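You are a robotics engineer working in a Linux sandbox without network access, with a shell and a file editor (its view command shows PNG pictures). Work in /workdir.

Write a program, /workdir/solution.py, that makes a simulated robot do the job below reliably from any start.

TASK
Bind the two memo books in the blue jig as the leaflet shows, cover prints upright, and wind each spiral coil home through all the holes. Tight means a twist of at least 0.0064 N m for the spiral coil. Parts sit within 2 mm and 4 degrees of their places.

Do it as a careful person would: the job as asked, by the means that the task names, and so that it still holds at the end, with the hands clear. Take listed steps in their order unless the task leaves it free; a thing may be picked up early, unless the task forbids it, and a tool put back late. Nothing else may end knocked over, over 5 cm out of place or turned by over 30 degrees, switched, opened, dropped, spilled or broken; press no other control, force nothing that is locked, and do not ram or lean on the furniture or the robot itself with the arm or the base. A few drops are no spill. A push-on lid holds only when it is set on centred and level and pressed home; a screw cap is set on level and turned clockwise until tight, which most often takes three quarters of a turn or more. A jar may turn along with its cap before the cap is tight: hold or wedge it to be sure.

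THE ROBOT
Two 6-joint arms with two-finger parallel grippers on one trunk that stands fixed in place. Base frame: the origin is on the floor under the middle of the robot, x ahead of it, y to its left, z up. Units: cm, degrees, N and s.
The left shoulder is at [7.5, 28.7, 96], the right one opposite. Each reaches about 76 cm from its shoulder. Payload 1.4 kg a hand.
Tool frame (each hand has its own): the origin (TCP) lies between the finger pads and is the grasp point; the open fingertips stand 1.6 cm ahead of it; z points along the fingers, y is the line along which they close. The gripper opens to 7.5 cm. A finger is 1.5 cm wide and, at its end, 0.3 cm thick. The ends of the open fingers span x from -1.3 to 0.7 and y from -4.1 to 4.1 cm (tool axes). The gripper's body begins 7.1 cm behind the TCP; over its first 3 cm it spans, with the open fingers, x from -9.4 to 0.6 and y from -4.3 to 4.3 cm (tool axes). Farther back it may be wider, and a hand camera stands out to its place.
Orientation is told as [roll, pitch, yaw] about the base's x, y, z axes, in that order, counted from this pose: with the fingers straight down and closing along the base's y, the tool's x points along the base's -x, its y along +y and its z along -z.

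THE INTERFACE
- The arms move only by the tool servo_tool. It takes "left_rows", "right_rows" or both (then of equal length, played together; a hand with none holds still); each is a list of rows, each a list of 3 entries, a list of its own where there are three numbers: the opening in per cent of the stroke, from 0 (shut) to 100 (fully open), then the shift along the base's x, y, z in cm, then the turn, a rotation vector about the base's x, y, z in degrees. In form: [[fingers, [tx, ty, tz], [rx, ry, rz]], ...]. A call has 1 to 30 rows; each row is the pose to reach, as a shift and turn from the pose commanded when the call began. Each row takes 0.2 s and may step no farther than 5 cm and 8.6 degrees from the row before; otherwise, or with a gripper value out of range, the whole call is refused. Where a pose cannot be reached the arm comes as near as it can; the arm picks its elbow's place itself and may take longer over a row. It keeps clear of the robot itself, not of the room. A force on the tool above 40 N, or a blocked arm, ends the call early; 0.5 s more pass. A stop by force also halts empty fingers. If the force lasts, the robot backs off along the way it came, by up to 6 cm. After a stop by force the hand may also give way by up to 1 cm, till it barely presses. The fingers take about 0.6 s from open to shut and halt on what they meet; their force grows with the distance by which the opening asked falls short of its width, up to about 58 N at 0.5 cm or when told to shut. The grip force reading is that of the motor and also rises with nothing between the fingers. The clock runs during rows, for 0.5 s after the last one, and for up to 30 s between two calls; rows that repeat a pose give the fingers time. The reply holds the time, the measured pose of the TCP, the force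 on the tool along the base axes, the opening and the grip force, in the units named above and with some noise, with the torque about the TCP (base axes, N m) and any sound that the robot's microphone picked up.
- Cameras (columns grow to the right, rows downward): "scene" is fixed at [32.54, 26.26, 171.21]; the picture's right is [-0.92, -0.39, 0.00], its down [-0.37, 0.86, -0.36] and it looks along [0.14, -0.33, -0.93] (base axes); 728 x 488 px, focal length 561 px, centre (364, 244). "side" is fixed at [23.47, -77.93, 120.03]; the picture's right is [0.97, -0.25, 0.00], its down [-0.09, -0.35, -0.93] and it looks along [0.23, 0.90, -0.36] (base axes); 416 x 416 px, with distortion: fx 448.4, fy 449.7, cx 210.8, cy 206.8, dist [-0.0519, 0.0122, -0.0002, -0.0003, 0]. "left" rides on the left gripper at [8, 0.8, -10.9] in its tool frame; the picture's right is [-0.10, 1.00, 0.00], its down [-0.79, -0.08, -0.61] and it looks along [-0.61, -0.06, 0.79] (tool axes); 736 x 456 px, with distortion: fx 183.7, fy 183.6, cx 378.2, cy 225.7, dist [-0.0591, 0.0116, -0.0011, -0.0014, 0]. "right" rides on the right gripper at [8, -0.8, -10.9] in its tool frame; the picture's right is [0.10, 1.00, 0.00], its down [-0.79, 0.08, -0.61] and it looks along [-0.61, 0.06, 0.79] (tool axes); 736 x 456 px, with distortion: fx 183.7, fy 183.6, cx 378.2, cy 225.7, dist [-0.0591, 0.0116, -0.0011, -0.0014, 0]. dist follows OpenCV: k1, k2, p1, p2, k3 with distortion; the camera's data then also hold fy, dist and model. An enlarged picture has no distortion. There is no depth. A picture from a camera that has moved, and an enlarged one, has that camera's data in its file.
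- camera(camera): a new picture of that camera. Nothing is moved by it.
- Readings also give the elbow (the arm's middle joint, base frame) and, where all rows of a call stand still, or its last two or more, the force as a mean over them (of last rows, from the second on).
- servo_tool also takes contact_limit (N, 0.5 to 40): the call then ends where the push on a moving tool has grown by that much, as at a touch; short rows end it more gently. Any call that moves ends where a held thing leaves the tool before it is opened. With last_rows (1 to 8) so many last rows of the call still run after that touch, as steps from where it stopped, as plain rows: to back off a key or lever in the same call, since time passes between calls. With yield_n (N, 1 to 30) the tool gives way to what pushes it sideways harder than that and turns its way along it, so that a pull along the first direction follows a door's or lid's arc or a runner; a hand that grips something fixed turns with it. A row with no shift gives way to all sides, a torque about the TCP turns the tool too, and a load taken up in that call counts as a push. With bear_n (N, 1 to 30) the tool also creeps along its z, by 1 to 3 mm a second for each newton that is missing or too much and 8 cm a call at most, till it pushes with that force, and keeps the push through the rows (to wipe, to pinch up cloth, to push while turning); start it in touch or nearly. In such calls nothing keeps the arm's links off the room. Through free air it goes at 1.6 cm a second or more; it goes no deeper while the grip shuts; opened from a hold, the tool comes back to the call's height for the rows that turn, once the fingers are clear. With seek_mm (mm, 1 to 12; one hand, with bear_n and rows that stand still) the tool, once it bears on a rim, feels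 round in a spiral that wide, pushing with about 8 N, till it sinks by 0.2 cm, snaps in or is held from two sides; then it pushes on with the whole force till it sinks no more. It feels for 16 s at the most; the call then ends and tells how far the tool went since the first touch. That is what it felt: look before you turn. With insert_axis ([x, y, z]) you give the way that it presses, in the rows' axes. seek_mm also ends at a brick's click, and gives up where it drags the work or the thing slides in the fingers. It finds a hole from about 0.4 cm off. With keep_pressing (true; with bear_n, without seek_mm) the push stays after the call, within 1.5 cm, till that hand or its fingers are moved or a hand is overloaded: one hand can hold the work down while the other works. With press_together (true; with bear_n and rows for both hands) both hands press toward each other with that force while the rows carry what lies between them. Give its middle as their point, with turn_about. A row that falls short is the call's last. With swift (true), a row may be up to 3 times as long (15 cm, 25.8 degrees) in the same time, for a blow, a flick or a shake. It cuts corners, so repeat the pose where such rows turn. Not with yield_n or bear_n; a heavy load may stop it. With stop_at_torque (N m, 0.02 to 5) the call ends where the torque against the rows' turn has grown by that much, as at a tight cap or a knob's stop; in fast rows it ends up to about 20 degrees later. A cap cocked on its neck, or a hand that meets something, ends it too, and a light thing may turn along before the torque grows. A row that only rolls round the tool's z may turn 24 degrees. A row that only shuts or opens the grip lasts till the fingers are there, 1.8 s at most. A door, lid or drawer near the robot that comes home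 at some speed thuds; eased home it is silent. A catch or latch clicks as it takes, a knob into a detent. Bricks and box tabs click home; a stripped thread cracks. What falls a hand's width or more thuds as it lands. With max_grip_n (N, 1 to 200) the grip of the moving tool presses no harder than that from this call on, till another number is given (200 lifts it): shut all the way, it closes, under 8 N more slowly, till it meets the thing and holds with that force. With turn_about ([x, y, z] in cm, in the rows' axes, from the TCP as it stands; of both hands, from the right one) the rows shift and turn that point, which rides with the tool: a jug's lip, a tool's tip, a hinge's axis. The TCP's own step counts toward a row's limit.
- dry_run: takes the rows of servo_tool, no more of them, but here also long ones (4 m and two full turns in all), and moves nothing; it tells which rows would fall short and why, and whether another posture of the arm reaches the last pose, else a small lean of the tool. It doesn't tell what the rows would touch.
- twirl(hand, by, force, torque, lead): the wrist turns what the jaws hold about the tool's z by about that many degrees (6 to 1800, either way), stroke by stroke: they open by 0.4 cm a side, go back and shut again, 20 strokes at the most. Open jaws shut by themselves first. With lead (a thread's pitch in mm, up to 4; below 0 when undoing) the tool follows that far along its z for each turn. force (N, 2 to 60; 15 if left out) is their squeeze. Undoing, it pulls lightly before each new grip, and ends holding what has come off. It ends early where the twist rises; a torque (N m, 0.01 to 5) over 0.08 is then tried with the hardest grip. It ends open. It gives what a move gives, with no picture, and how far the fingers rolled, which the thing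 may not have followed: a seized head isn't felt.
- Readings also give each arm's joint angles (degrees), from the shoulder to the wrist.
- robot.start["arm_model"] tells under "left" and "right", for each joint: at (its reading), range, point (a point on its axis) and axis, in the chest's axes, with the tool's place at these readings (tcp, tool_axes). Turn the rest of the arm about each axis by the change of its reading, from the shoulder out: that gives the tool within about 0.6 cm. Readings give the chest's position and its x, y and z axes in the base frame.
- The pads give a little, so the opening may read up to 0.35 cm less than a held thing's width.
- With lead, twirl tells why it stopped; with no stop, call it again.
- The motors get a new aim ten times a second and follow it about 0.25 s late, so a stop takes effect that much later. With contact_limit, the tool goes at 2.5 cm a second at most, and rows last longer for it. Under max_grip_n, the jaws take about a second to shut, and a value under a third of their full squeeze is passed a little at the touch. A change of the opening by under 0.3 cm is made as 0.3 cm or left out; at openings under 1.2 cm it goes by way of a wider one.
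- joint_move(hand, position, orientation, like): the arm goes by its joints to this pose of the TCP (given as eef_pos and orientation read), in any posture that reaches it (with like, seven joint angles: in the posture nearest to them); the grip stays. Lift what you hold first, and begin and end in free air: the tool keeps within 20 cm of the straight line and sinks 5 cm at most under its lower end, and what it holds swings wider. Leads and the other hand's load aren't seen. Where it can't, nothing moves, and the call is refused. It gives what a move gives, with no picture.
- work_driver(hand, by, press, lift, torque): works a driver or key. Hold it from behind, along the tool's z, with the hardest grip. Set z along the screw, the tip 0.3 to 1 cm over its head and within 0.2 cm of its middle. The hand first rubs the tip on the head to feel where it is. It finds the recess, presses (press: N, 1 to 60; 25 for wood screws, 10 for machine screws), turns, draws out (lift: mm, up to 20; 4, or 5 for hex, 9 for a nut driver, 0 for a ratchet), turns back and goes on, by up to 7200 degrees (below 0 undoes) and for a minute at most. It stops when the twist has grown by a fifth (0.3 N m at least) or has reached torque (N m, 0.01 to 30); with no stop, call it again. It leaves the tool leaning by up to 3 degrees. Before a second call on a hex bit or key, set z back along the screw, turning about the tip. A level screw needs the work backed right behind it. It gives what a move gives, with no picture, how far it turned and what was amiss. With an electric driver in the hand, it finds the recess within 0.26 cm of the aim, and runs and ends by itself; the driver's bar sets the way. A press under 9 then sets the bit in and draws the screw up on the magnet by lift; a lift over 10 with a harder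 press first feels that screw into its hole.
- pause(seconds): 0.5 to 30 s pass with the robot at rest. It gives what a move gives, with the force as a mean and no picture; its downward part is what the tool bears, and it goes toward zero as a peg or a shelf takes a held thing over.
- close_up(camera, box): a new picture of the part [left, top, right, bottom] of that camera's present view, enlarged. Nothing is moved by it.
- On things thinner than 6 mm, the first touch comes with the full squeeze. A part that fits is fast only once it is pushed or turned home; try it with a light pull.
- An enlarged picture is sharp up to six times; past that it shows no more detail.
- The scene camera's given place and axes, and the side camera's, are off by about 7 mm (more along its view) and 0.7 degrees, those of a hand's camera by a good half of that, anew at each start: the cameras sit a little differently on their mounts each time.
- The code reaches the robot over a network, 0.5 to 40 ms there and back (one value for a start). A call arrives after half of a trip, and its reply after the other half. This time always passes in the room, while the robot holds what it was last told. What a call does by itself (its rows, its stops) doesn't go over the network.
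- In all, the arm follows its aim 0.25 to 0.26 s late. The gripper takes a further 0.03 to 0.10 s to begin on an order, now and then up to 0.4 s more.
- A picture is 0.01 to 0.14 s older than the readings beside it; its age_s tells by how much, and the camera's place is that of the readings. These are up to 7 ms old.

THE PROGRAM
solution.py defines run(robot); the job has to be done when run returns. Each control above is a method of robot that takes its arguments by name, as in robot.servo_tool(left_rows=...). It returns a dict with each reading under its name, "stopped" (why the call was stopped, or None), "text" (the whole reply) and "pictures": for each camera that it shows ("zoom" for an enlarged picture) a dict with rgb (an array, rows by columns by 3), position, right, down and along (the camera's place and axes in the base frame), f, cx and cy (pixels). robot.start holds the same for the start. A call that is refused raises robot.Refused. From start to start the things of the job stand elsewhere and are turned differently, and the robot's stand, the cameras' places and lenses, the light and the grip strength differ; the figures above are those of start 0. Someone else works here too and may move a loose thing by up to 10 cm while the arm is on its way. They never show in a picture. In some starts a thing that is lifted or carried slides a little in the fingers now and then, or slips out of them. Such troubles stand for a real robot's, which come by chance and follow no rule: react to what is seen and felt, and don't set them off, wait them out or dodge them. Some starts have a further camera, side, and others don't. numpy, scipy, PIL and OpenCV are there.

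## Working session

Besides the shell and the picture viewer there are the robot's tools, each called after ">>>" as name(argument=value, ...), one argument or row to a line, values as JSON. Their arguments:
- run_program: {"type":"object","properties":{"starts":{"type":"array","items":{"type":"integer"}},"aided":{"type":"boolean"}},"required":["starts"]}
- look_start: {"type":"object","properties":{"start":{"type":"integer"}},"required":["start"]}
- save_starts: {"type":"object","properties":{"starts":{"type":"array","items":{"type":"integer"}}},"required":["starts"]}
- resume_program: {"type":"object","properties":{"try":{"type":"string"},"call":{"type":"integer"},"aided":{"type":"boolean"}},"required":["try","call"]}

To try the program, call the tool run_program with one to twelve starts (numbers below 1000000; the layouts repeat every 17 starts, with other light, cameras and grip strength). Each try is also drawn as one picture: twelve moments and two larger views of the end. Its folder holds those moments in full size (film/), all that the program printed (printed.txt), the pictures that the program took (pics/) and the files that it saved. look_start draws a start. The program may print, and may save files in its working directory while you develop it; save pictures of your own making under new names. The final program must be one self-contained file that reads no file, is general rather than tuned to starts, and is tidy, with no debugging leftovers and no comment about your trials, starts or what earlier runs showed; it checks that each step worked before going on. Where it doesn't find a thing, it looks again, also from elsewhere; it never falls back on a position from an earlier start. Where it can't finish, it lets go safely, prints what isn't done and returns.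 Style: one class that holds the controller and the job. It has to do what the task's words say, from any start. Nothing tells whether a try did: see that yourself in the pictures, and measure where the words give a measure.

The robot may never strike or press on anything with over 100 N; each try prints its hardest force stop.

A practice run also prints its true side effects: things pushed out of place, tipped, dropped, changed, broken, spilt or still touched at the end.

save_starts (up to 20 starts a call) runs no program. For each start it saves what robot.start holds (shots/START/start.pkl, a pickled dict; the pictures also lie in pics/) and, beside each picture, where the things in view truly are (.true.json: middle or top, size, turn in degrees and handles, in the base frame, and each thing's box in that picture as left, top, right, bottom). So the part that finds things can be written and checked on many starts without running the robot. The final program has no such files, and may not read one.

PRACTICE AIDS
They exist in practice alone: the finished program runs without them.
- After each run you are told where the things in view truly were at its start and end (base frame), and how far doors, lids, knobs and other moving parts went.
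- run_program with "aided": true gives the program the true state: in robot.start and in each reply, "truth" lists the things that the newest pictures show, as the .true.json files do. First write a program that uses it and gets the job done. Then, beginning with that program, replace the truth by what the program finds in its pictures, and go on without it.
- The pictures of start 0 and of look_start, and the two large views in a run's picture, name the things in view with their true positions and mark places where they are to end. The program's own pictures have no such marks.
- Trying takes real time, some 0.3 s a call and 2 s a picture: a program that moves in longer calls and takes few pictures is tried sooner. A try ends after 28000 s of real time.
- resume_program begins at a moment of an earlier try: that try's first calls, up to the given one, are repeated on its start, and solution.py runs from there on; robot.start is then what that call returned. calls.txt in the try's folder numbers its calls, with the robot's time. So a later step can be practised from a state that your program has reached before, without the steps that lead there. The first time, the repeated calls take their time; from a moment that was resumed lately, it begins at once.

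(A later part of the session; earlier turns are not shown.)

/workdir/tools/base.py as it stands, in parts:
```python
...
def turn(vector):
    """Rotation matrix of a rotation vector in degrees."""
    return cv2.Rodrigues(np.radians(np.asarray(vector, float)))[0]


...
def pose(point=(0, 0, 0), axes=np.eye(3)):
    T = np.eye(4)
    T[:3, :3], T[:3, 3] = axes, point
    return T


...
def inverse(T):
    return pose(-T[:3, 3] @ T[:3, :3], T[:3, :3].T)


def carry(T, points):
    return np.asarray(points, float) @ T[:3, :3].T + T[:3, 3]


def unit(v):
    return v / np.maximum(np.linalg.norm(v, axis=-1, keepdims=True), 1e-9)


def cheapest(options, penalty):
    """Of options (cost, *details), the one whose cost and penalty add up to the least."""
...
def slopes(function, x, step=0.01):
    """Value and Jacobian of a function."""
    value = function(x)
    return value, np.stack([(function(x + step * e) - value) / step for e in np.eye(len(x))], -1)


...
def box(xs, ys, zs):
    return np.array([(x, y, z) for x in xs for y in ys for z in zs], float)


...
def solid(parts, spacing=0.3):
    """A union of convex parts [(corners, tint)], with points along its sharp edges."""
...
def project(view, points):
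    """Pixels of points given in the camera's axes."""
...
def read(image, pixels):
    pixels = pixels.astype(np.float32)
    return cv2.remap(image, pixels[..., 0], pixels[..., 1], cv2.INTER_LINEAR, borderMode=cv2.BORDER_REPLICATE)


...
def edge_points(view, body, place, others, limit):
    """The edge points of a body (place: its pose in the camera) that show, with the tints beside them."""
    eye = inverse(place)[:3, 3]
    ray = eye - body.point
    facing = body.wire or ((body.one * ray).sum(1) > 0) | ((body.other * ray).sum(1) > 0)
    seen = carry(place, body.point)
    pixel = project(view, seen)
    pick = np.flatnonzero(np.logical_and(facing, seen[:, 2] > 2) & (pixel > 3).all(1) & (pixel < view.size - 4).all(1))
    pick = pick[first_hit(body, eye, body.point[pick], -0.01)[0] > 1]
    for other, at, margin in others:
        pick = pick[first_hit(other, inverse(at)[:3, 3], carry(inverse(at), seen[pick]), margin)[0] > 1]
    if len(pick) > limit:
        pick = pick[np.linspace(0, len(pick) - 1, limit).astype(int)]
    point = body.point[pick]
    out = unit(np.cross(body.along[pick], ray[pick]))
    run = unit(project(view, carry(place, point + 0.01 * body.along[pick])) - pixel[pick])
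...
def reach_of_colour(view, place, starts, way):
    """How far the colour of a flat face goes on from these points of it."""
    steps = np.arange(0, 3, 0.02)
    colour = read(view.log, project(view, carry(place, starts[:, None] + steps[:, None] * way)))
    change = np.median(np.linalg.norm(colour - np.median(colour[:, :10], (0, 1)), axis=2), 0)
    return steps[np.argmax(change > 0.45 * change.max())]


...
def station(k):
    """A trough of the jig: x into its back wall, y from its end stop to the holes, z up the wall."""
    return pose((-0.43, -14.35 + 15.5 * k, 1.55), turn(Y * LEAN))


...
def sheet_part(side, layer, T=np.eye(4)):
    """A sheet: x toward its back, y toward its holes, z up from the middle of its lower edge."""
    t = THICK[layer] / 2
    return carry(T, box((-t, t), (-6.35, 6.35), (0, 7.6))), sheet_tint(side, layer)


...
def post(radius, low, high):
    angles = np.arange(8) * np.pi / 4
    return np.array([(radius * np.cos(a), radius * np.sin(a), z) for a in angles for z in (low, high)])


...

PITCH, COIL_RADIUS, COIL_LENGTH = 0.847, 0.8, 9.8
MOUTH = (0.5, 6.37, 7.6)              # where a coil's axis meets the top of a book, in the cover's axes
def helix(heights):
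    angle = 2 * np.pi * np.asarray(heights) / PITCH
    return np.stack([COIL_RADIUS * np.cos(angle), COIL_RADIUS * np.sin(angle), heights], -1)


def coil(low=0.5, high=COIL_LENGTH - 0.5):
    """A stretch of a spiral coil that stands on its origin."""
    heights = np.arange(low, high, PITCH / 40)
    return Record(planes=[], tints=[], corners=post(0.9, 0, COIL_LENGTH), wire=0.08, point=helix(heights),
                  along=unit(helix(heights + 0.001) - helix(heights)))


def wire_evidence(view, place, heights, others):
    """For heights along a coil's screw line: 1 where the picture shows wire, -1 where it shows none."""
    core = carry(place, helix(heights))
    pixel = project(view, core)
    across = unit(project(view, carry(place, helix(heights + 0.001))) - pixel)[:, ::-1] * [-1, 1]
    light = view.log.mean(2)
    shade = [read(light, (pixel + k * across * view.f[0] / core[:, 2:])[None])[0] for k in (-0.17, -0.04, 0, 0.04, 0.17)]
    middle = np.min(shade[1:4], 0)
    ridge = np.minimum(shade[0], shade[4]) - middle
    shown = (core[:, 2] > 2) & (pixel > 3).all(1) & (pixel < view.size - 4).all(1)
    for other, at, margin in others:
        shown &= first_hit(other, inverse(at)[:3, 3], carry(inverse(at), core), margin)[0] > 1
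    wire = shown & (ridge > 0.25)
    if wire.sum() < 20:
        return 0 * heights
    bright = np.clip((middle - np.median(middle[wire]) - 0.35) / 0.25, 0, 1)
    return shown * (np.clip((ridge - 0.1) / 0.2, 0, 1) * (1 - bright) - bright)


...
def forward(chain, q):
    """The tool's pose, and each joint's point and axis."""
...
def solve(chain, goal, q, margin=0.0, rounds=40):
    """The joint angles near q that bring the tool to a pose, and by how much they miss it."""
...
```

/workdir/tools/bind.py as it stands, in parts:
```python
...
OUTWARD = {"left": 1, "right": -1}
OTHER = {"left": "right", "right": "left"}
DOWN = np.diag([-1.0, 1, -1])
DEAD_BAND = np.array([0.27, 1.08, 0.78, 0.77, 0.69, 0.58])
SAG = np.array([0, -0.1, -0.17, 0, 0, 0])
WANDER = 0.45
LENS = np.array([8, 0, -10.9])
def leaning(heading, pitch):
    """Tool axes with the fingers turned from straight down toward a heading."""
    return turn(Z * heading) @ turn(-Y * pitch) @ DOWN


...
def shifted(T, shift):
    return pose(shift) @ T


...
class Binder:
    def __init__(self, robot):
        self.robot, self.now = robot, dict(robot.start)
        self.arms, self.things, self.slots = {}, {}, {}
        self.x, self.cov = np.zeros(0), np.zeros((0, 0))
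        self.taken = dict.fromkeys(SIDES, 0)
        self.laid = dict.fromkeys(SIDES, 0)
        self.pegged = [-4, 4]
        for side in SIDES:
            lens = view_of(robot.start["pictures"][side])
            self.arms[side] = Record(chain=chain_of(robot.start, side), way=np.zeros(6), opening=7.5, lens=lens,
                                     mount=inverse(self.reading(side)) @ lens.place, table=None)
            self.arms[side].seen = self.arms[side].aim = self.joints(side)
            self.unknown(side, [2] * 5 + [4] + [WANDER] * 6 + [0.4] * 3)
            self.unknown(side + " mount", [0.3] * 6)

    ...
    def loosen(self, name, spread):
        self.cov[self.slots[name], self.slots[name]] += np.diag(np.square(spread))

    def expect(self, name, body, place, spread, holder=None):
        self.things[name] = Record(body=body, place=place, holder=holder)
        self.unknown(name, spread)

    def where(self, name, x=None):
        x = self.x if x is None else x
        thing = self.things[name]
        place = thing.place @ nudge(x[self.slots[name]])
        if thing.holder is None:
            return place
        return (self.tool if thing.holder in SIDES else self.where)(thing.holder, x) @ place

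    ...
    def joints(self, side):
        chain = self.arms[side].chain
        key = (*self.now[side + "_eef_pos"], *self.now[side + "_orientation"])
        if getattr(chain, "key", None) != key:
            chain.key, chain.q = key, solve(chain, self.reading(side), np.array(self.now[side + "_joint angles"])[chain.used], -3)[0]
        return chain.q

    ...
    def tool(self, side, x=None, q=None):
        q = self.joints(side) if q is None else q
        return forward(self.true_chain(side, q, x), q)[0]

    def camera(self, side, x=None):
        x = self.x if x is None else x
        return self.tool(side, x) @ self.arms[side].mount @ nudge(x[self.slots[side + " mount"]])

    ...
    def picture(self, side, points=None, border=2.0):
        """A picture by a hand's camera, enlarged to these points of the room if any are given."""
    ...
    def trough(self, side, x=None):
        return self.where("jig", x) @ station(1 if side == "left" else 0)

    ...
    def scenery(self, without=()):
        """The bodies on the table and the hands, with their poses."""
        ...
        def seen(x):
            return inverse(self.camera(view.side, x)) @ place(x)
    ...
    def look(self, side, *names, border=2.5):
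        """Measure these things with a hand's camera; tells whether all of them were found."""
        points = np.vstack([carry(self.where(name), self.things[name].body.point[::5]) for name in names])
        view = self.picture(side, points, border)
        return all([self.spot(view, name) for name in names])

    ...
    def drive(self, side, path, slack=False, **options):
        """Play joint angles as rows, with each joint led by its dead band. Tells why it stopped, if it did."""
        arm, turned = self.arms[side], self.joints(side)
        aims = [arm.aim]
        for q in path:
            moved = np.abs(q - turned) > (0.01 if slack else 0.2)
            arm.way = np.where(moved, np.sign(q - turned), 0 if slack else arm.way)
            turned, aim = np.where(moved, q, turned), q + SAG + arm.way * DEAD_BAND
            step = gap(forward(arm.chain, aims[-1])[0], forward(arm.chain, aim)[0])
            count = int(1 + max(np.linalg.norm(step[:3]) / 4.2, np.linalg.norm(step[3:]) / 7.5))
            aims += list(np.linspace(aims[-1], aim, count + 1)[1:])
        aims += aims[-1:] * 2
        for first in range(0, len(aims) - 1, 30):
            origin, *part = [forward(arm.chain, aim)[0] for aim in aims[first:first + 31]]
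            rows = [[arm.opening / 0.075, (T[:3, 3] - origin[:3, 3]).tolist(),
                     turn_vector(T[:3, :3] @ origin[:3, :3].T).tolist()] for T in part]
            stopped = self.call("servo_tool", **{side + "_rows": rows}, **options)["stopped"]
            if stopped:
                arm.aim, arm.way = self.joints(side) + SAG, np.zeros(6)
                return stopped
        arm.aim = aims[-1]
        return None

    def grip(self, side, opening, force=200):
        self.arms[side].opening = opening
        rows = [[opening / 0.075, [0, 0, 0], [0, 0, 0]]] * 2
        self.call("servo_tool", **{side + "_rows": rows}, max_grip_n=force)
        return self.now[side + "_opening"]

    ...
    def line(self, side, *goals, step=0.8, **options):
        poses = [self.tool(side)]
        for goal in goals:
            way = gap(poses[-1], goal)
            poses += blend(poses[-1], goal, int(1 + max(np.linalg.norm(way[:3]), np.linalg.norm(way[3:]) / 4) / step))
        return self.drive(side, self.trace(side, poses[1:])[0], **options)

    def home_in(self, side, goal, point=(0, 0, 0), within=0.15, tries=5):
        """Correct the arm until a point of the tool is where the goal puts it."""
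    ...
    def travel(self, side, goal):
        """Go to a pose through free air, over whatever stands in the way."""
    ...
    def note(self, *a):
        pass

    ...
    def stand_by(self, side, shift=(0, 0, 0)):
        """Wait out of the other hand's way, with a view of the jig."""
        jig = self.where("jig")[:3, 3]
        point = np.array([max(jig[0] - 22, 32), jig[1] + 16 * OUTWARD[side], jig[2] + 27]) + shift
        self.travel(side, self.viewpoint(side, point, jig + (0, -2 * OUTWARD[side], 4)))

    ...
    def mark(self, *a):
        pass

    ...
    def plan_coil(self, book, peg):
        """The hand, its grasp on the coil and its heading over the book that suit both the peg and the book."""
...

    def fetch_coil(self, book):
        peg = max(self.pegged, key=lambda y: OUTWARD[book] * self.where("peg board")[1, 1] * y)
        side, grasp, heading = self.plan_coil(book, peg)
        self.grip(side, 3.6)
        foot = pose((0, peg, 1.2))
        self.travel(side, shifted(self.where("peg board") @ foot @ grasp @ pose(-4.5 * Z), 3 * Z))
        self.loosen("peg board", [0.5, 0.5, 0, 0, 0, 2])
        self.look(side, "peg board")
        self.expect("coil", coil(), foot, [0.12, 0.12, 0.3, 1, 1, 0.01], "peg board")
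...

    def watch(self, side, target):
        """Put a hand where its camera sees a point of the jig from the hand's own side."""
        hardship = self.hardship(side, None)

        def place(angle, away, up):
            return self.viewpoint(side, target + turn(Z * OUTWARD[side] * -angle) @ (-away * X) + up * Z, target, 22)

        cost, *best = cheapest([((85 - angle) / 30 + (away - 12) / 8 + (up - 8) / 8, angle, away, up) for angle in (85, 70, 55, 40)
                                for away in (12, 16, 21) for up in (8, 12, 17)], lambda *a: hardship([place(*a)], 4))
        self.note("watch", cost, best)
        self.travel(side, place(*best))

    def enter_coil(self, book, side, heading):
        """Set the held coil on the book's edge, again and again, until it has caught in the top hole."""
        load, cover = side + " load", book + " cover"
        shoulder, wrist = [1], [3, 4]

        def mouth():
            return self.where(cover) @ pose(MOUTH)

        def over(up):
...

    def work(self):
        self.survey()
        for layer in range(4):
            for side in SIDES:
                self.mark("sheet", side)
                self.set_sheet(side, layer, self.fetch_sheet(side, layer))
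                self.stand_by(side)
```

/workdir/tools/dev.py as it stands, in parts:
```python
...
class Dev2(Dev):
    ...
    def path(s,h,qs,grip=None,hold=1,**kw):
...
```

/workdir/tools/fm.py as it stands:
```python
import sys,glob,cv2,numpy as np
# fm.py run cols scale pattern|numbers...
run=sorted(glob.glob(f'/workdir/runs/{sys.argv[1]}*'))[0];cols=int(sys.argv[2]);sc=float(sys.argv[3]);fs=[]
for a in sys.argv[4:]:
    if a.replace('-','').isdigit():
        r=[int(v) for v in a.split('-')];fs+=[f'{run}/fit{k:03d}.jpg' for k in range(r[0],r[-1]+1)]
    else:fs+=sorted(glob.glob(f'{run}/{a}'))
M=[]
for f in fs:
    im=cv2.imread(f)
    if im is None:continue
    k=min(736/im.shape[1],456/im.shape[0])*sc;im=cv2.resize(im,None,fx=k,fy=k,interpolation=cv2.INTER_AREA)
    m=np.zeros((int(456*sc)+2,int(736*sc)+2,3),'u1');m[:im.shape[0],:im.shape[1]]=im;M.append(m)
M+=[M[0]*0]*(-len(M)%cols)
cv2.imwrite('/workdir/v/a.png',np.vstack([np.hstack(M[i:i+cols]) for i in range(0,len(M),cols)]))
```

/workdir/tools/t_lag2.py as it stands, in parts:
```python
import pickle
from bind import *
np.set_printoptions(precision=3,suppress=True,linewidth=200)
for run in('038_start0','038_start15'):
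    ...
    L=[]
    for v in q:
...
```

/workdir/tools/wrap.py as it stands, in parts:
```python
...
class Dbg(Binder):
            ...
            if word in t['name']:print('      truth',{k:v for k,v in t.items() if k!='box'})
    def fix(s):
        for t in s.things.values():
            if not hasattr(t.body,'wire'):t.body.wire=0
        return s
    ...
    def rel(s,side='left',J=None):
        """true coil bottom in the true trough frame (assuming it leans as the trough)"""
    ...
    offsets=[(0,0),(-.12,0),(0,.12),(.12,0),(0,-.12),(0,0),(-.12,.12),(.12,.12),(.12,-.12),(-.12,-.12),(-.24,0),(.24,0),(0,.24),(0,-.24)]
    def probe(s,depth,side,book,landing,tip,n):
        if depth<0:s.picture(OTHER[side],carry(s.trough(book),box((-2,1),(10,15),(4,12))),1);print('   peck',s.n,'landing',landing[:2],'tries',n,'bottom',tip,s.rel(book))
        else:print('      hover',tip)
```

```bash
cd /workdir/tools; cat >> t_lag2.py <<'E'
    print('blocks: q | offset | band | sd')
    for b in range(16):
        s=slice(14*b,14*b+14);off=[];db=[];sd=[]
        for j in range(6):
            p,n=lag[s,j][sg[s,j]>0],lag[s,j][sg[s,j]<0];off.append((np.median(p)+np.median(n))/2);db.append((np.median(p)-np.median(n))/2);sd.append(np.r_[p-np.median(p),n-np.median(n)].std())
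        print(np.round(q[s].mean(0)).astype(int),np.round(L[s,1].mean()),*[np.round(v,1) for v in(off,db,sd)])
E
python3 t_lag2.py | grep '^\['
```

```text
[ 28  11 107  44  82 -20] -30.0 [ 0.  -0.2 -0.  -0.1 -0.1  0.1] [0.4 0.9 0.7 0.7 0.7 0.6] [0.2 0.2 0.3 0.2 0.1 0.1]
[ 13   1 111  48  88  -5] -27.0 [ 0.2 -0.  -0.3  0.1  0.   0.1] [0.4 1.  0.9 0.7 0.7 0.6] [0.1 0.3 0.3 0.2 0.1 0.1]
[29 18 98 45 91  0] -34.0 [-0.  -0.3 -0.  -0.  -0.  -0. ] [0.4 1.2 0.8 0.7 0.6 0.7] [0.1 0.2 0.3 0.2 0.1 0.2]
[ 40   8 106  23  89  -1] -35.0 [ 0.1  0.1 -0.1 -0.1  0.1  0.1] [0.3 1.  0.7 0.8 0.6 0.6] [0.2 0.3 0.4 0.2 0.2 0.1]
[30 24 95 30 92  1] -39.0 [ 0.1 -0.3 -0.4  0.1 -0.  -0.1] [0.3 1.2 0.9 0.6 0.6 0.6] [0.2 0.4 0.5 0.2 0.1 0.2]
[ 25  13 115  15 122  36] -35.0 [ 0.1 -0.4 -0.1  0.1  0.1  0.1] [0.4 1.3 0.8 0.7 0.9 0.7] [0.2 0.2 0.4 0.4 0.1 0.3]
[35 21 96 14 96  4] -42.0 [-0.  -0.4  0.1 -0.   0.  -0.1] [0.4 1.3 0.9 0.9 0.6 0.7] [0.1 0.3 0.5 0.3 0.1 0.1]
[ 49  -6 119  35 107  29] -27.0 [ 0.  -0.2  0.1 -0.2  0.1 -0. ] [0.3 0.7 0.9 0.6 0.7 0.6] [0.2 0.3 0.3 0.1 0.2 0.2]
[  7  -7 113  58  75 -45] -23.0 [-0.1 -0.1 -0.2  0.  -0.2 -0.2] [0.4 0.7 0.9 0.6 0.7 0.7] [0.1 0.2 0.2 0.1 0.1 0.2]
[ 51  32  76  58 126  66] -41.0 [-0.1 -0.3 -0.1 -0.1  0.1 -0.1] [0.4 1.2 0.6 0.6 0.8 0.6] [0.1 0.3 0.3 0.4 0.1 0.2]
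[ 14  14  95  61  78 -48] -32.0 [-0.1 -0.1 -0.3  0.  -0.1 -0.3] [0.3 0.9 1.  0.6 0.7 0.6] [0.2 0.2 0.4 0.2 0.1 0.2]
[  1  22  96  34  61 -39] -38.0 [-0.2 -0.1 -0.3  0.2 -0.2 -0.2] [0.3 1.1 0.8 0.7 0.8 0.7] [0.2 0.3 0.3 0.3 0.1 0.2]
[ 16  58  28  73  69 -40] -49.0 [-0.1 -0.3  0.2 -0.2 -0.2 -0.2] [0.3 1.4 0.3 0.2 0.7 0.6] [0.1 1.  1.7 0.9 0.  0.1]
[ 33  44  53  68  80 -34] -44.0 [-0.  -0.3 -0.3  0.2 -0.2 -0.1] [0.4 1.7 0.9 0.6 0.7 0.6] [0.1 0.4 0.6 0.4 0.1 0.1]
[ 31  28  92  21 115  27] -43.0 [-0.1 -0.2  0.  -0.3  0.1 -0.2] [0.3 1.3 0.9 0.9 0.7 0.6] [0.1 0.2 0.3 0.3 0.2 0.1]
[  7  53  43  71  84 -20] -46.0 [-0.1 -0.1 -0.5  0.1 -0.1 -0.2] [0.3 1.4 0.7 0.5 0.7 0.6] [0.1 0.5 0.9 0.5 0.1 0.1]
[  7  35  77  26  82 -10] -46.0 [ 0.1 -0.1 -0.3 -0.   0.  -0.1] [0.2 1.4 0.8 0.9 0.6 0.6] [0.2 0.2 0.4 0.3 0.2 0.1]
[ 26  14 105  17  96   5] -37.0 [-0.1 -0.  -0.3 -0.1 -0.  -0. ] [0.3 1.  1.  0.9 0.6 0.6] [0.1 0.2 0.3 0.2 0.1 0.1]
[ 25  -3 113  53  65 -57] -26.0 [-0.  -0.  -0.3  0.1 -0.1  0. ] [0.4 0.7 0.8 0.7 0.7 0.7] [0.1 0.2 0.2 0.2 0.1 0.2]
[ 29  54  45  49 118  37] -51.0 [-0.   0.  -0.8  0.3  0.  -0.1] [0.3 1.5 0.7 0.9 0.6 0.5] [0.1 0.3 0.5 0.4 0.1 0.1]
[ 32  29  82  52 102  33] -39.0 [ 0.1 -0.  -0.5  0.   0.1  0. ] [0.3 1.2 0.7 0.9 0.6 0.7] [0.1 0.2 0.3 0.2 0.1 0.1]
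[ -1  25  90  27  59 -32] -42.0 [-0.1 -0.1 -0.3  0.  -0.1  0. ] [0.4 1.4 0.7 1.  0.7 0.6] [0.6 0.3 0.4 0.2 0.1 0.1]
[  7   9 106  58  61 -72] -29.0 [ 0.1 -0.2 -0.1 -0.  -0.1  0.1] [0.4 0.8 0.8 0.6 0.8 0.5] [0.4 0.3 0.2 0.3 0.8 0.3]
[ 31  44  59  57 123  55] -46.0 [ 0.  -0.2 -0.3  0.   0.  -0. ] [0.3 1.3 0.7 0.8 0.8 0.5] [0.1 0.2 0.4 0.3 0.2 0.2]
[ 17  18 101  20  96   8] -39.0 [ 0.1 -0.2 -0.2 -0.   0.1 -0. ] [0.4 1.1 0.8 0.9 0.5 0.5] [0.1 0.3 0.2 0.2 0.1 0.1]
[ 28  14 103  39  89   0] -33.0 [ 0.  -0.2 -0.3  0.1  0.  -0.1] [0.4 1.1 0.9 0.9 0.5 0.6] [0.1 0.1 0.2 0.2 0.1 0.1]
[  9  28  86  50  53 -65] -40.0 [-0.1 -0.2 -0.1  0.1 -0.1 -0.1] [0.3 1.2 0.7 0.7 0.8 0.6] [0.1 0.2 0.2 0.3 0.1 0.1]
[ -1  56  43  58  49 -54] -51.0 [-0.1 -0.4  0.  -0.2 -0.   0. ] [0.4 1.5 0.6 0.7 0.9 0.5] [0.3 0.3 0.5 0.4 0.1 0.2]
[ 13  29  90  29 101  17] -41.0 [ 0.  -0.2 -0.2  0.1  0.1 -0.1] [0.3 1.2 0.8 0.8 0.6 0.6] [0.1 0.2 0.4 0.3 0.1 0.1]
[ 22  17 106  14  92   4] -38.0 [-0.1 -0.2 -0.2  0.  -0.1 -0.2] [0.3 1.2 0.8 0.9 0.5 0.6] [0.1 0.2 0.3 0.2 0.2 0.1]
[19 21 97 22 97  9] -40.0 [-0.1 -0.1 -0.2 -0.1 -0.  -0.1] [0.3 1.1 0.8 1.  0.5 0.5] [0.2 0.2 0.3 0.2 0.2 0.1]
[26 30 84 37 92  4] -42.0 [ 0.  -0.2 -0.1  0.   0.   0. ] [0.4 1.4 0.8 0.9 0.5 0.6] [0.1 0.4 0.4 0.2 0.1 0.1]
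```

```bash
cd /workdir; python3 - <<'E'
s=open('tools/base.py').read()
a=s.index("def coil(low");b=s.index("def wire_evidence")
s=s[:a]+'''def coil(foot=0.0):
    """A spiral coil that begins at some height of a fixed screw line."""
    heights = foot + np.arange(0.4, WIRE_LENGTH - 0.4, PITCH / 40)
    return Record(planes=[], tints=[], corners=post(0.9, foot, foot + 9.8), wire=0.08, foot=foot, point=helix(heights),
                  along=unit(helix(heights + 0.001) - helix(heights)))


'''+s[b:]
s=s.replace("PITCH, COIL_RADIUS, COIL_LENGTH = 0.847, 0.8, 9.8","PITCH, COIL_RADIUS, WIRE_LENGTH = 0.847, 0.8, 9.47")
s=s.replace('''    facing = body.wire or ((body.one * ray).sum(1) > 0) | ((body.other * ray).sum(1) > 0)
''','''    faces = 1 if body.wire else sum((normal * ray).sum(1) > 0 for normal in (body.one, body.other))
    facing = faces > 0 if len(body.planes) > 1 else faces == 1
''')
s=s.replace("np.flatnonzero(np.logical_and(facing, seen[:, 2] > 2) &","np.flatnonzero(facing & (seen[:, 2] > 2) &")
open('tools/base.py','w').write(s)

s=open('tools/bind.py').read()
s=s.replace('''DEAD_BAND = np.array([0.27, 1.08, 0.78, 0.77, 0.69, 0.58])
SAG = np.array([0, -0.1, -0.17, 0, 0, 0])
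''','''DEAD_BAND = np.array([0.32, 0.03, 0.78, 0.77, 0.68, 0.6])    # degrees; the shoulder's is per cm of the hand's reach
SAG = np.array([0, -0.16, -0.2, 0, 0, 0])
''')
s=s.replace("way=np.zeros(6), opening=7.5","way=np.zeros(6), stuck=np.zeros(6), opening=7.5")
s=s.replace('''        arm, turned = self.arms[side], self.joints(side)
        aims = [arm.aim]
''','''        arm, first = self.arms[side], self.joints(side)
        aims, turned = [arm.aim], first
''')
s=s.replace('''            turned, aim = np.where(moved, q, turned), q + SAG + arm.way * DEAD_BAND
''','''            T, points, _ = forward(arm.chain, q)
            band = DEAD_BAND * [1, np.hypot(*(carry(T, -11 * Z) - points[1])[:2]), 1, 1, 1, 1]
            band += slack * 0.17 * np.clip(arm.stuck * arm.way, 0, 4)
            turned, aim = np.where(moved, q, turned), q + SAG + arm.way * band
''')
s=s.replace('''        for first in range(0, len(aims) - 1, 30):
            origin, *part = [forward(arm.chain, aim)[0] for aim in aims[first:first + 31]]''','''        for k in range(0, len(aims) - 1, 30):
            origin, *part = [forward(arm.chain, aim)[0] for aim in aims[k:k + 31]]''')
s=s.replace('''        arm.aim = aims[-1]
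''','''        short = (self.joints(side) - first) * arm.way < 0.3 * np.abs(path[-1] - first)
        arm.aim, arm.stuck = aims[-1], slack * short * arm.way * (1 + np.maximum(0, arm.stuck * arm.way))
''')
a=s.index("    def fetch_coil(");b=s.index("    def watch(")
s=s[:a]+'''    def find_ends(self, view, name, low, high):
        """Find where a coil begins on its screw line, between two heights."""
        heights, count = np.arange(low, high + WIRE_LENGTH, PITCH / 40), round(WIRE_LENGTH / PITCH * 40)
        C = inverse(self.camera(view.side))
        others = [(body, C @ at, 0.08) for body, at in self.scenery([name])]
        evidence = wire_evidence(view, C @ self.where(name), heights, others)
        score = np.convolve(evidence, np.ones(count), "valid")
        best = np.flatnonzero(score > score.max() - 1)
        self.note_ends(view, C @ self.where(name), heights, others, evidence, heights[best], score.max())
        self.things[name].body = coil(heights[best].mean() - 0.08)
        return self.things[name].body.foot

    def foot(self, name):
        return self.where(name) @ pose(self.things[name].body.foot * Z)

    def fetch_coil(self, book):
        peg = max(self.pegged, key=lambda y: OUTWARD[book] * self.where("peg board")[1, 1] * y)
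        side, grasp, heading = self.plan_coil(book, peg)
        self.grip(side, 3.6)
        foot, load = pose((0, peg, 1.2)), side + " load"
        self.travel(side, shifted(self.where("peg board") @ foot @ grasp @ pose(-4.5 * Z), 3 * Z))
        self.loosen("peg board", [0.5, 0.5, 0, 0, 0, 2])
        self.look(side, "peg board")
        self.expect("coil", coil(), foot, [0.12, 0.12, 0.3, 1, 1, 0.01], "peg board")
        self.look(side, "peg board", "coil", border=1.5)
        self.things["coil"].body = body = coil(-self.x[self.slots["coil"]][2])

        def goal():
            return pose(self.foot("coil")[:3, 3], self.where("peg board")[:3, :3]) @ grasp

        self.line(side, goal() @ pose(-3 * Z))
        self.look(side, "peg board", "coil", border=1.5)
        self.line(side, goal(), step=0.5)
        self.look(side, "coil", border=1.5)
        self.home_in(side, goal())
        held = inverse(self.tool(side)) @ self.where("coil")
        self.things.pop("coil")
        self.pegged.remove(peg)
        width = self.grip(side, 0, 20)
        self.note("width", width, "foot", body.foot)
        self.expect(load, body, held, [0.15, 0.15, 0.1, 1.5, 1.5, 0.01], side)
        self.line(side, shifted(self.tool(side), 4.5 * Z), step=0.5)
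        self.loosen(load, [0.1, 0.1, 0.1, 1, 1, 0])
        view = self.picture(side, carry(self.where(load), body.corners), 1.5)
        self.spot(view, load)
        self.find_ends(view, load, body.foot - 2, body.foot + 2)
        self.mark("picked", side)
        return side, heading

'''+s[b:]
a=s.index("    def enter_coil(");b=s.index("    def work(")
s=s[:a]+'''    def mouth(self, book):
        return self.where(book + " cover") @ pose(MOUTH)

    def enter_coil(self, book, side, heading):
        """Set the held coil on the book's edge, again and again, until it has caught in the top hole."""
        load, cover = side + " load", book + " cover"

        def held():
            return inverse(self.tool(side)) @ self.foot(load)

        def over(up):
            spin = heading - np.degrees(np.arctan2(held()[2, 1], held()[2, 0]))
            return self.mouth(book) @ pose(up * Z, turn(Z * spin)) @ inverse(held())

        def tip():
            """The coil's tip as seen from the mouth, and how the joints move it."""
            point, frame = held()[:3, 3], inverse(self.mouth(book))
            return slopes(lambda q: carry(frame @ self.tool(side, q=q), point), self.joints(side))

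        def aim(spot):
            """Set the wrist so that the shoulder alone will bring the tip down on a spot."""
            for k in range(6):
                at, J = tip()
                sideways = J[:2] - np.outer(J[:2, 1], J[2]) / J[2, 1]
                miss = spot - at[:2] + J[:2, 1] * at[2] / J[2, 1]
                change = np.zeros(6)
                change[3:5] = np.linalg.solve(sideways[:, 3:5], miss)
                change *= np.linalg.norm(sideways * change, axis=0) > 0.05
                if not change.any():
                    break
                if at[2] + J[2] @ change < 0.15:
                    nod(0.5 - J[2] @ change, 0.25)
                self.drive(side, [self.joints(side) + change], slack=True)
            return k, spot - miss

        def nod(height, short):
            """Raise or lower the tip with the shoulder alone."""
            way = np.sign(height - tip()[0][2])
            for _ in range(4):
                at, J = tip()
                if (height - at[2]) * way > short:
                    self.drive(side, [self.joints(side) + np.eye(6)[1] * (height - at[2]) / J[2, 1]], slack=True)

        def cover_lifted():
            near = self.picture(side, carry(self.mouth(book), box((-1, 1), (-4, 1), (-3, 3))), 0.3)
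            starts = np.linspace((-0.1, 2.5, 6), (-0.1, 5, 6), 15)
            edge = 6 + reach_of_colour(near, inverse(self.camera(side)) @ self.where(cover), starts, Z)
            self.note("edge", edge)
            if edge > 7.95:
                return True
            self.spot(near, cover), self.spot(near, load)
            far = self.picture(OTHER[side], carry(self.mouth(book), box((-1, 1), (-5, 1), (-3, 3))), 0.5)
            self.spot(far, cover), self.spot(far, load)
            return False

        self.travel(side, over(3))
        self.watch(OTHER[side], self.mouth(book)[:3, 3])
        self.loosen(load, [0.1, 0.1, 0.1, 1, 1, 0])
        for each in SIDES:
            self.look(each, "jig", cover, load)
        self.line(side, over(1), step=0.5)
        self.look(side, cover, load, border=1)
        self.home_in(side, over(0.7), point=held()[:3, 3])
        cover_lifted()
        self.mark("hover", side)
        for spot in self.offsets:
            aimed = aim(np.array(spot))
            nod(-0.35, 0.35)
            self.probe(side, book, aimed, tip()[0])
            nod(0.5, 0.25)
            self.note("up", tip()[0])
            self.loosen(load, [0.05, 0.05, 0.05, 0.5, 0.5, 0])
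            if cover_lifted():
                nod(-0.45, 0.25)
                body = self.things[load].body
                place = pose(MOUTH) @ pose((-0.33 - body.foot) * Z, (inverse(self.mouth(book)) @ self.where(load))[:3, :3])
                self.things.pop(load)
                self.expect(book + " coil", body, place, [0.1, 0.1, 0.3, 1, 1, 0.01], cover)
                self.grip(side, 4)
                self.line(side, self.tool(side) @ pose(-3.5 * Z))
                self.mark("caught", side)
                return True
        return False

    def wind_coil(self, book):
        """Roll the coil down with one finger, then twist it tight."""
        name, cover = book + " coil", book + " cover"

        def finger(lean, heading, along, off, up):
            """The tool's pose by the lowest corner of its left finger, which is so far off the coil's left side."""
            corner = pose(axes=turn(Z * heading)) @ pose((along, 0.88 + off, up), leaning(0, lean))
            return self.mouth(book) @ corner @ pose((-0.49, -2, -1.6))

        def penalty(side, *slant):
            return hardship[side]([finger(*slant, *at) for at in ((-3, 0.6, 3), (0, 0, 1.4), (3, 0, 0.8))]
                                  + [finger(slant[0], slant[1] + swing, 1.5, 1.1, 0.9) for swing in (-15, 15)], 1.2)

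        def depth():
            """How far the coil's tip is down from the top of the book."""
            view = self.picture(side, carry(self.mouth(book), box((-1, 1), (-5, 1), (-8, 10))), 0.5)
            self.loosen(cover, [0.03, 0.05, 0.03, 0.1, 0.3, 0.1])
            self.spot(view, "jig"), self.spot(view, cover), self.spot(view, name)
            top = (inverse(self.where(name)) @ self.mouth(book))[2, 3]
            return top - self.find_ends(view, name, top - 8, top + 1)

        def stroke(count, press=0.35):
            rub = [(0, 0.5, 1.45), (0, -press, 1.4), (2.9, -press, 0.7), (2.9, 0.6, 0.8), (-0.3, 0.6, 1.55)]
            self.line(side, *[finger(*slant, *at) for at in rub * count], step=0.4)

        hardship = {side: self.hardship(side, 4, [cover, name, book + " stack", OTHER[side] + " hand"]) for side in SIDES}
        cost, side, *slant = cheapest([((side != book) / 2 + (lean - 60) / 10 + abs(heading - 10) / 15, side, lean, heading)
                                       for side in SIDES for lean in (60, 66, 72) for heading in (3, 10, 18, 26)], penalty)
        self.note("plan wind", cost, side, slant)
        self.stand_by(OTHER[side])
        self.grip(side, 4)
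        self.travel(side, finger(*slant, -3, 0.6, 3))
        self.look(side, "jig", cover)
        self.line(side, finger(*slant, -0.3, 0.6, 1.55))
        for _ in range(12):
            down = depth()
            self.probe2(side, book, down)
            if down > 6.9:
                break
            stroke(int(np.clip((7.4 - down) / 0.35, 1, 4)))
        stroke(2)
        self.probe2(side, book, depth())
        self.mark("wound", side)
        lean, heading = slant
        self.line(side, finger(lean, heading + 15, 1.5, 1.12, 0.9))
        self.look(side, cover, name, border=0.5)
        self.home_in(side, finger(lean, heading + 15, 1.5, 1.12, 0.9), tries=3)
        self.grip(side, 0, 3)
        axis = self.mouth(book)
        self.line(side, *[axis @ pose(-Z * swing / 200, turn(-Z * swing)) @ inverse(axis) @ self.tool(side) for swing in (10, 20, 30)], step=0.5)
        self.probe2(side, book, 0)
        self.grip(side, 4)
        self.line(side, finger(lean, heading, -0.3, 0.6, 1.55))
        self.probe2(side, book, depth())
        self.line(side, finger(*slant, -3, 0.6, 3))
        self.mark("tight", side)

'''+s[b:]
open('tools/bind.py','w').write(s)
s=open('tools/wrap.py').read()
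a=s.index("    def probe(")
s=s[:a]+'''    def probe(s,side,book,aimed,tip):
        if s.truthful:s.picture(OTHER[side],carry(s.trough(book),box((-2,1),(10,15),(4,12))),1)
        print('   peck',s.n,'tries',aimed[0],'landing',aimed[1],'bottom',tip,s.rel(book))
    def probe2(s,side,book,down):
        if s.truthful and down==0:s.picture(side,carry(s.trough(book),box((-2,1),(10,15),(4,12))),1)
        print('   wind',s.n,'down %.2f'%down,s.rel(book))
    def note_ends(s,view,place,heights,others,evidence,best,score):
        s.k+=1;pickle.dump((view,place,heights,others,s.now.get('truth')),open(f'ends{s.k:03d}.pkl','wb'));im=((view.rgb/255.)**.75*255).astype('u1')
        for p,k,h in zip(project(view,carry(place,helix(heights))),evidence,heights):
            if k:cv2.circle(im,tuple(np.round(p).clip(-9,999).astype(int).tolist()),1,(0,255,0) if k>0 else (255,0,0) if k<-.2 else (0,0,255),-1)
        cv2.imwrite(f'fit{s.k:03d}.jpg',im[...,::-1]);print(f'   ends{s.k}',best[[0,-1]],'score %.0f'%score)
'''
s=s.replace("    def fix(s):\n","    def fix(s):\n        for a in s.arms.values():a.stuck=getattr(a,'stuck',np.zeros(6))\n")
open('tools/wrap.py','w').write(s)
E
cat > solution.py <<'E'
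import sys; sys.path.insert(0,'/workdir/tools')
from wrap import *
def run(robot):
    d=Dbg(robot,'/workdir/runs/033_start10/state224.pkl').fix();d.J=(52,9.5,74);d.truthful=True
    for b in SIDES:
        d.expect(b+' cover',solid([sheet_part(b,3)],.15),station(int(b=='left'))@pose((-1.24,6.38,.05),turn(Y*.8)),[.05,.1,.04,.2,.7,.3],'jig')
    for b in SIDES:
        side,heading=d.fetch_coil(b)
        if not d.enter_coil(b,side,heading):return
        d.wind_coil(b)
        for h in SIDES:d.stand_by(h)
E
cat > tools/lg.sh <<'E'
#!/bin/bash
# lg.sh run : short log
cat /workdir/runs/$1*/printed.txt | grep -v -e '   fit.*[0-9] $' -e travel -e resid | cut -c1-${2:-200}
E
```

```text
(no output)
```

>>> resume_program(
  try="033_start10",
  call=224,
  aided=true,
)

```text
start 10: the program ran to its end; ended at 886 s after 364 calls; force stops 0; side effects: w coil is still touched; picture: runs/039_start10/film.png
truly, at the start (base frame, cm): back board middle [42.5, 27.4, 78.4], turned -106.0 degrees; squared block middle [39.1, 28.4, 78.4], turned -106.0 degrees; ruled block middle [35.6, 29.4, 78.4], turned -106.0 degrees; front cover middle [32.1, 30.3, 78.4], turned -106.0 degrees; back board middle [43.2, -5.5, 78.4], turned -87.0 degrees; squared block middle [39.6, -5.6, 78.4], turned -87.0 degrees; ruled block middle [36.0, -5.8, 78.4], turned -87.0 degrees; front cover middle [32.4, -6.0, 78.4], turned -87.0 degrees; spiral coil middle [37.7, 15.0, 80.1], turned -62.0 degrees; spiral coil middle [41.5, 8.0, 80.1], turned -62.0 degrees; sheet rack middle [37.3, 28.9, 75.3], turned -106.0 degrees; peg board middle [39.6, 11.5, 76.1], turned -62.0 degrees; type galley middle [41.5, -65.5, 74.4], turned -90.0 degrees; sheet rack middle [37.8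, -5.7, 75.3], turned -87.0 degrees; leaflet middle [70.1, 8.8, 87.3], turned -90.0 degrees
truly, at the end (base frame, cm): back board middle [52.3, 17.0, 79.3], turned -90.0 degrees; squared block middle [52.1, 17.0, 79.4], turned -90.0 degrees; ruled block middle [51.7, 17.0, 79.5], turned -90.0 degrees; front cover middle [51.4, 17.0, 79.6], turned -90.0 degrees; back board middle [52.4, 1.6, 79.3], turned -90.0 degrees; squared block middle [52.1, 1.6, 79.4], turned -90.0 degrees; ruled block middle [51.7, 1.6, 79.5], turned -90.0 degrees; front cover middle [51.5, 1.6, 79.6], turned -90.0 degrees; spiral coil middle [52.3, 23.4, 81.0], turned -61.0 degrees; spiral coil middle [54.9, 8.0, 87.3], turned -66.0 degrees; leaflet middle [70.1, 8.8, 87.3], turned -90.0 degrees; peg board middle [39.7, 11.4, 76.1], turned -62.0 degrees; sheet rack middle [37.9, -5.7, 75.3], turned -88.0 degrees; sheet rack middle [37.5, 28.8, 75.3], turned -105.0 degrees
0.    0.04 -0.02 -0.02  0.05 -0.  ] sd [3.96 0.38 2.05 0.51 4.38 1.  ] share 0.97 surprise 0 
   fit191 l left load [-0.01 -0.05  0.01  0.34  0.45  0.  ] sd [0.09 0.07 0.02 0.66 0.79 4.47] share 0.74 surprise 1 
   fit192 r right cover [ 0.03 -0.02  0.17  0.27 -0.1  -0.05] sd [0.44 3.19 0.76 2.65 0.43 1.45] share 0.27 surprise 3 BAD
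   fit193 r left load [ 0.    0.   -0.01 -0.04  0.08 -0.01] sd [1.91 3.01 0.24 2.46 2.29 4.47] share 0.65 surprise 0 
   peck 548 tries 5 landing [0.34 0.07] bottom [ 0.37 -0.09  1.26] coil [ 0.18 12.85  7.31] yaw -65.0 tilt 23 | b [-0.17  0.1   0.04] 17 | f [-1.12  0.1   0.09] 17
   up [ 0.37 -0.07  1.31]
   edge 7.74
   fit194 l right cover [ 0.   -0.01  0.02 -0.04 -0.   -0.06] sd [3.94 0.38 2.08 0.51 4.38 0.98] share 0.99 surprise 0 
   fit195 l left load [-0.01 -0.02  0.01  0.21  0.32  0.  ] sd [0.09 0.07 0.02 0.63 0.8  4.47] share 0.77 surprise 0 
   fit196 r right cover [ 0.02 -0.01  0.19  0.28 -0.12 -0.04] sd [0.44 3.2  0.75 2.65 0.43 1.45] share 0.26 surprise 3 BAD
   fit197 r left load [-0.01  0.02  0.   -0.04  0.06  0.  ] sd [1.91 3.01 0.24 2.46 2.29 4.47] share 0.65 surprise 0 
   peck 565 tries 5 landing [0.33 0.12] bottom [ 0.33 -0.04  1.26] coil [ 0.08 12.85  7.29] yaw -65.0 tilt 23 | b [-0.17  0.1   0.04] 17 | f [-1.12  0.1   0.09] 17
   up [ 0.37 -0.03  1.31]
   edge 7.74
   fit198 l right cover [ 0.02  0.03  0.01 -0.1   0.01  0.03] sd [3.94 0.38 2.08 0.5  4.38 0.97] share 0.99 surprise 0 
   fit199 l left load [ 0.01 -0.02  0.    0.06  0.29 -0.  ] sd [0.09 0.07 0.02 0.65 0.83 4.47] share 0.75 surprise 0 
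   fit200 r right cover [ 0.05  0.07  0.16  0.09 -0.19  0.11] sd [0.44 3.3  0.76 2.72 0.44 1.55] share 0.27 surprise 2 BAD
   fit201 r left load [ 0.    0.01 -0.   -0.05  0.04 -0.  ] sd [1.86 2.92 0.23 2.41 2.27 4.47] share 0.65 surprise 0 
   peck 582 tries 5 landing [ 0.22 -0.15] bottom [ 0.31 -0.14  1.25] coil [ 0.08 12.85  7.29] yaw -66.0 tilt 23 | b [-0.17  0.1   0.04] 17 | f [-1.12  0.1   0.09] 17
   up [ 0.32 -0.14  1.29]
   edge 7.7
   fit202 l right cover [-0.03 -0.04 -0.01  0.01  0.04 -0.12] sd [3.93 0.4  2.1  0.52 4.38 0.98] share 0.99 surprise 0 
   fit203 l left load [-0.03  0.02  0.01 -0.04 -0.09  0.  ] sd [0.09 0.07 0.02 0.65 0.83 4.47] share 0.74 surprise 0 
   fit204 r right cover [ 0.02  0.02  0.19  0.16 -0.15 -0.09] sd [0.44 4.39 0.77 3.88 0.49 2.12] share 0.26 surprise 3 BAD
   fit205 r left load [ 0.02 -0.01  0.   -0.04  0.01 -0.02] sd [1.87 2.97 0.22 2.44 2.29 4.47] share 0.65 surprise 0
```

```bash
cd /workdir; tools/lg.sh 039 | head -60
```

```text
   plan coil 0.01 ['left', 40, 3.2] 0 0
   width 1.73 foot -0.48
   ends77 [-0.21 -0.19] score 253
== picked left call 239 t=423.9
   watch 0.5 [70, 12, 8]
   edge 7.74
== hover left call 247 t=437.1
   peck 257 tries 5 landing [0.11 0.03] bottom [-0.22  0.07 -0.07] coil [-0.63 12.95  7.61] yaw -60.0 tilt 17 | b [-0.17  0.    0.04] 15 | f [-1.21  0.    0.07] 15
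   up [-0.24  0.    0.78]
   edge 7.68
   peck 265 tries 3 landing [-0.08 -0.  ] bottom [-0.09  0.02 -0.36] coil [-0.55 12.75  7.32] yaw -61.0 tilt 16 | b [-0.17  0.    0.04] 16 | f [-1.21  0.    0.07] 16
   up [-0.12 -0.07  0.61]
   edge 8.58
== caught left call 276 t=465.8
   plan wind 0.0 left [60, 10]
   ends99 [-0.07 -0.05] score 351
   wind 282 down 0.15 coil [-0.55 12.75  7.32] yaw -61.0 tilt 16 | b [-0.17  0.    0.04] 15 | f [-1.21  0.    0.07] 16
   ends103 [-1.5  -1.35] score 325
   wind 287 down 1.51 coil [-0.53 12.65  6.09] yaw 123.0 tilt 16 | b [-0.27  0.    0.01] 16 | f [-1.21  0.    0.07] 16
   ends107 [-2.98 -2.94] score 309
   wind 292 down 3.04 coil [-0.6  12.65  4.41] yaw 157.0 tilt 16 | b [-0.27  0.    0.01] 16 | f [-1.21  0.    0.07] 16
   ends111 [-4.4  -4.38] score 262
   wind 297 down 4.47 coil [-0.62 12.65  2.96] yaw -128.0 tilt 16 | b [-0.27  0.    0.01] 16 | f [-1.21  0.    0.07] 16
   ends115 [-5.99 -5.99] score 224
   wind 302 down 6.07 coil [-0.62 12.65  1.4 ] yaw -55.0 tilt 16 | b [-0.27  0.    0.01] 16 | f [-1.21  0.    0.07] 16
   ends119 [-6.84 -6.81] score 199
   wind 306 down 6.90 coil [-0.71 12.65  0.55] yaw -43.0 tilt 16 | b [-0.27  0.    0.01] 16 | f [-1.21  0.    0.07] 16
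   ends123 [-6.84 -6.84] score 194
   wind 309 down 6.92 coil [-0.71 12.65  0.55] yaw -50.0 tilt 16 | b [-0.27  0.    0.01] 16 | f [-1.21  0.    0.07] 16
== wound left call 309 t=594.2
   wind 315 down 0.00 coil [-0.71 12.75  0.55] yaw -61.0 tilt 16 | b [-0.27  0.    0.01] 16 | f [-1.21  0.    0.07] 16
   ends129 [-6.88 -6.86] score 189
   wind 318 down 6.95 coil [-0.71 12.75  0.55] yaw -61.0 tilt 16 | b [-0.27  0.    0.01] 16 | f [-1.21  0.    0.07] 16
== tight left call 319 t=610.5
   plan coil 0.5 ['left', 40, 3.2] 0 0
   width 1.73 foot -0.35
   ends137 [1.42 1.46] score 206
== picked left call 337 t=640.6
   watch 0.0 [85, 12, 8]
   edge 7.6
== hover left call 350 t=661.0
   peck 361 tries 5 landing [0.42 0.13] bottom [0.55 0.17 1.23] coil [ 0.08 12.75  7.29] yaw -64.0 tilt 23 | b [-0.17  0.1   0.04] 17 | f [-1.12  0.1   0.09] 17
   up [0.54 0.17 1.25]
   edge 7.76
   fit152 r right cover [-0.03  0.03  0.1   0.23  0.06 -0.14] sd [0.52 4.   0.8  3.51 0.53 2.15] share 0.27 surprise 2 BAD
   peck 378 tries 5 landing [ 0.36 -0.04] bottom [ 0.44 -0.09  1.19] coil [ 0.08 12.75  7.29] yaw -64.0 tilt 23 | b [-0.17  0.1   0.04] 17 | f [-1.12  0.1   0.09] 17
   up [ 0.45 -0.05  1.24]
   edge 7.7
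   fit156 r right cover [-0.05  0.01  0.06  0.16  0.14 -0.15] sd [0.47 3.92 0.81 3.54 0.5  1.96] share 0.25 surprise 1 BAD
   peck 395 tries 5 landing [ 0.33 -0.04] bottom [ 0.33 -0.23  1.17] coil [ 0.08 12.75  7.29] yaw -64.0 tilt 23 | b [-0.17  0.1   0.04] 17 | f [-1.12  0.1   0.09] 17
   up [ 0.42 -0.07  1.24]
   edge 7.7
   fit160 r right cover [-0.05 -0.    0.06  0.17  0.13 -0.18] sd [0.47 4.17 0.81 3.76 0.51 2.06] share 0.24 surprise 2 BAD
   peck 412 tries 5 landing [ 0.28 -0.07] bottom [ 0.35 -0.14  1.2 ] coil [ 0.08 12.75  7.29] yaw -64.0 tilt 23 | b [-0.17  0.1   0.04] 17 | f [-1.12  0.1   0.09] 17
   up [ 0.34 -0.13  1.23]
   edge 7.68
   fit164 r right cover [ 0.06 -0.07  0.1   0.22  0.03 -0.19] sd [0.46 3.11 0.78 2.71 0.46 1.49] share 0.26 surprise 2 BAD
   peck 429 tries 5 landing [ 0.3  -0.03] bottom [ 0.38 -0.03  1.21] coil [ 0.08 12.85  7.29] yaw -64.0 tilt 23 | b [-0.17  0.1   0.04] 17 | f [-1.12  0.1   0.09] 17
   up [ 0.38 -0.03  1.23]
   edge 7.72
```

```bash
cd /workdir; python3 tools/fm.py 039 2 .9 137 123 152 150
```

```text
(no output)
```

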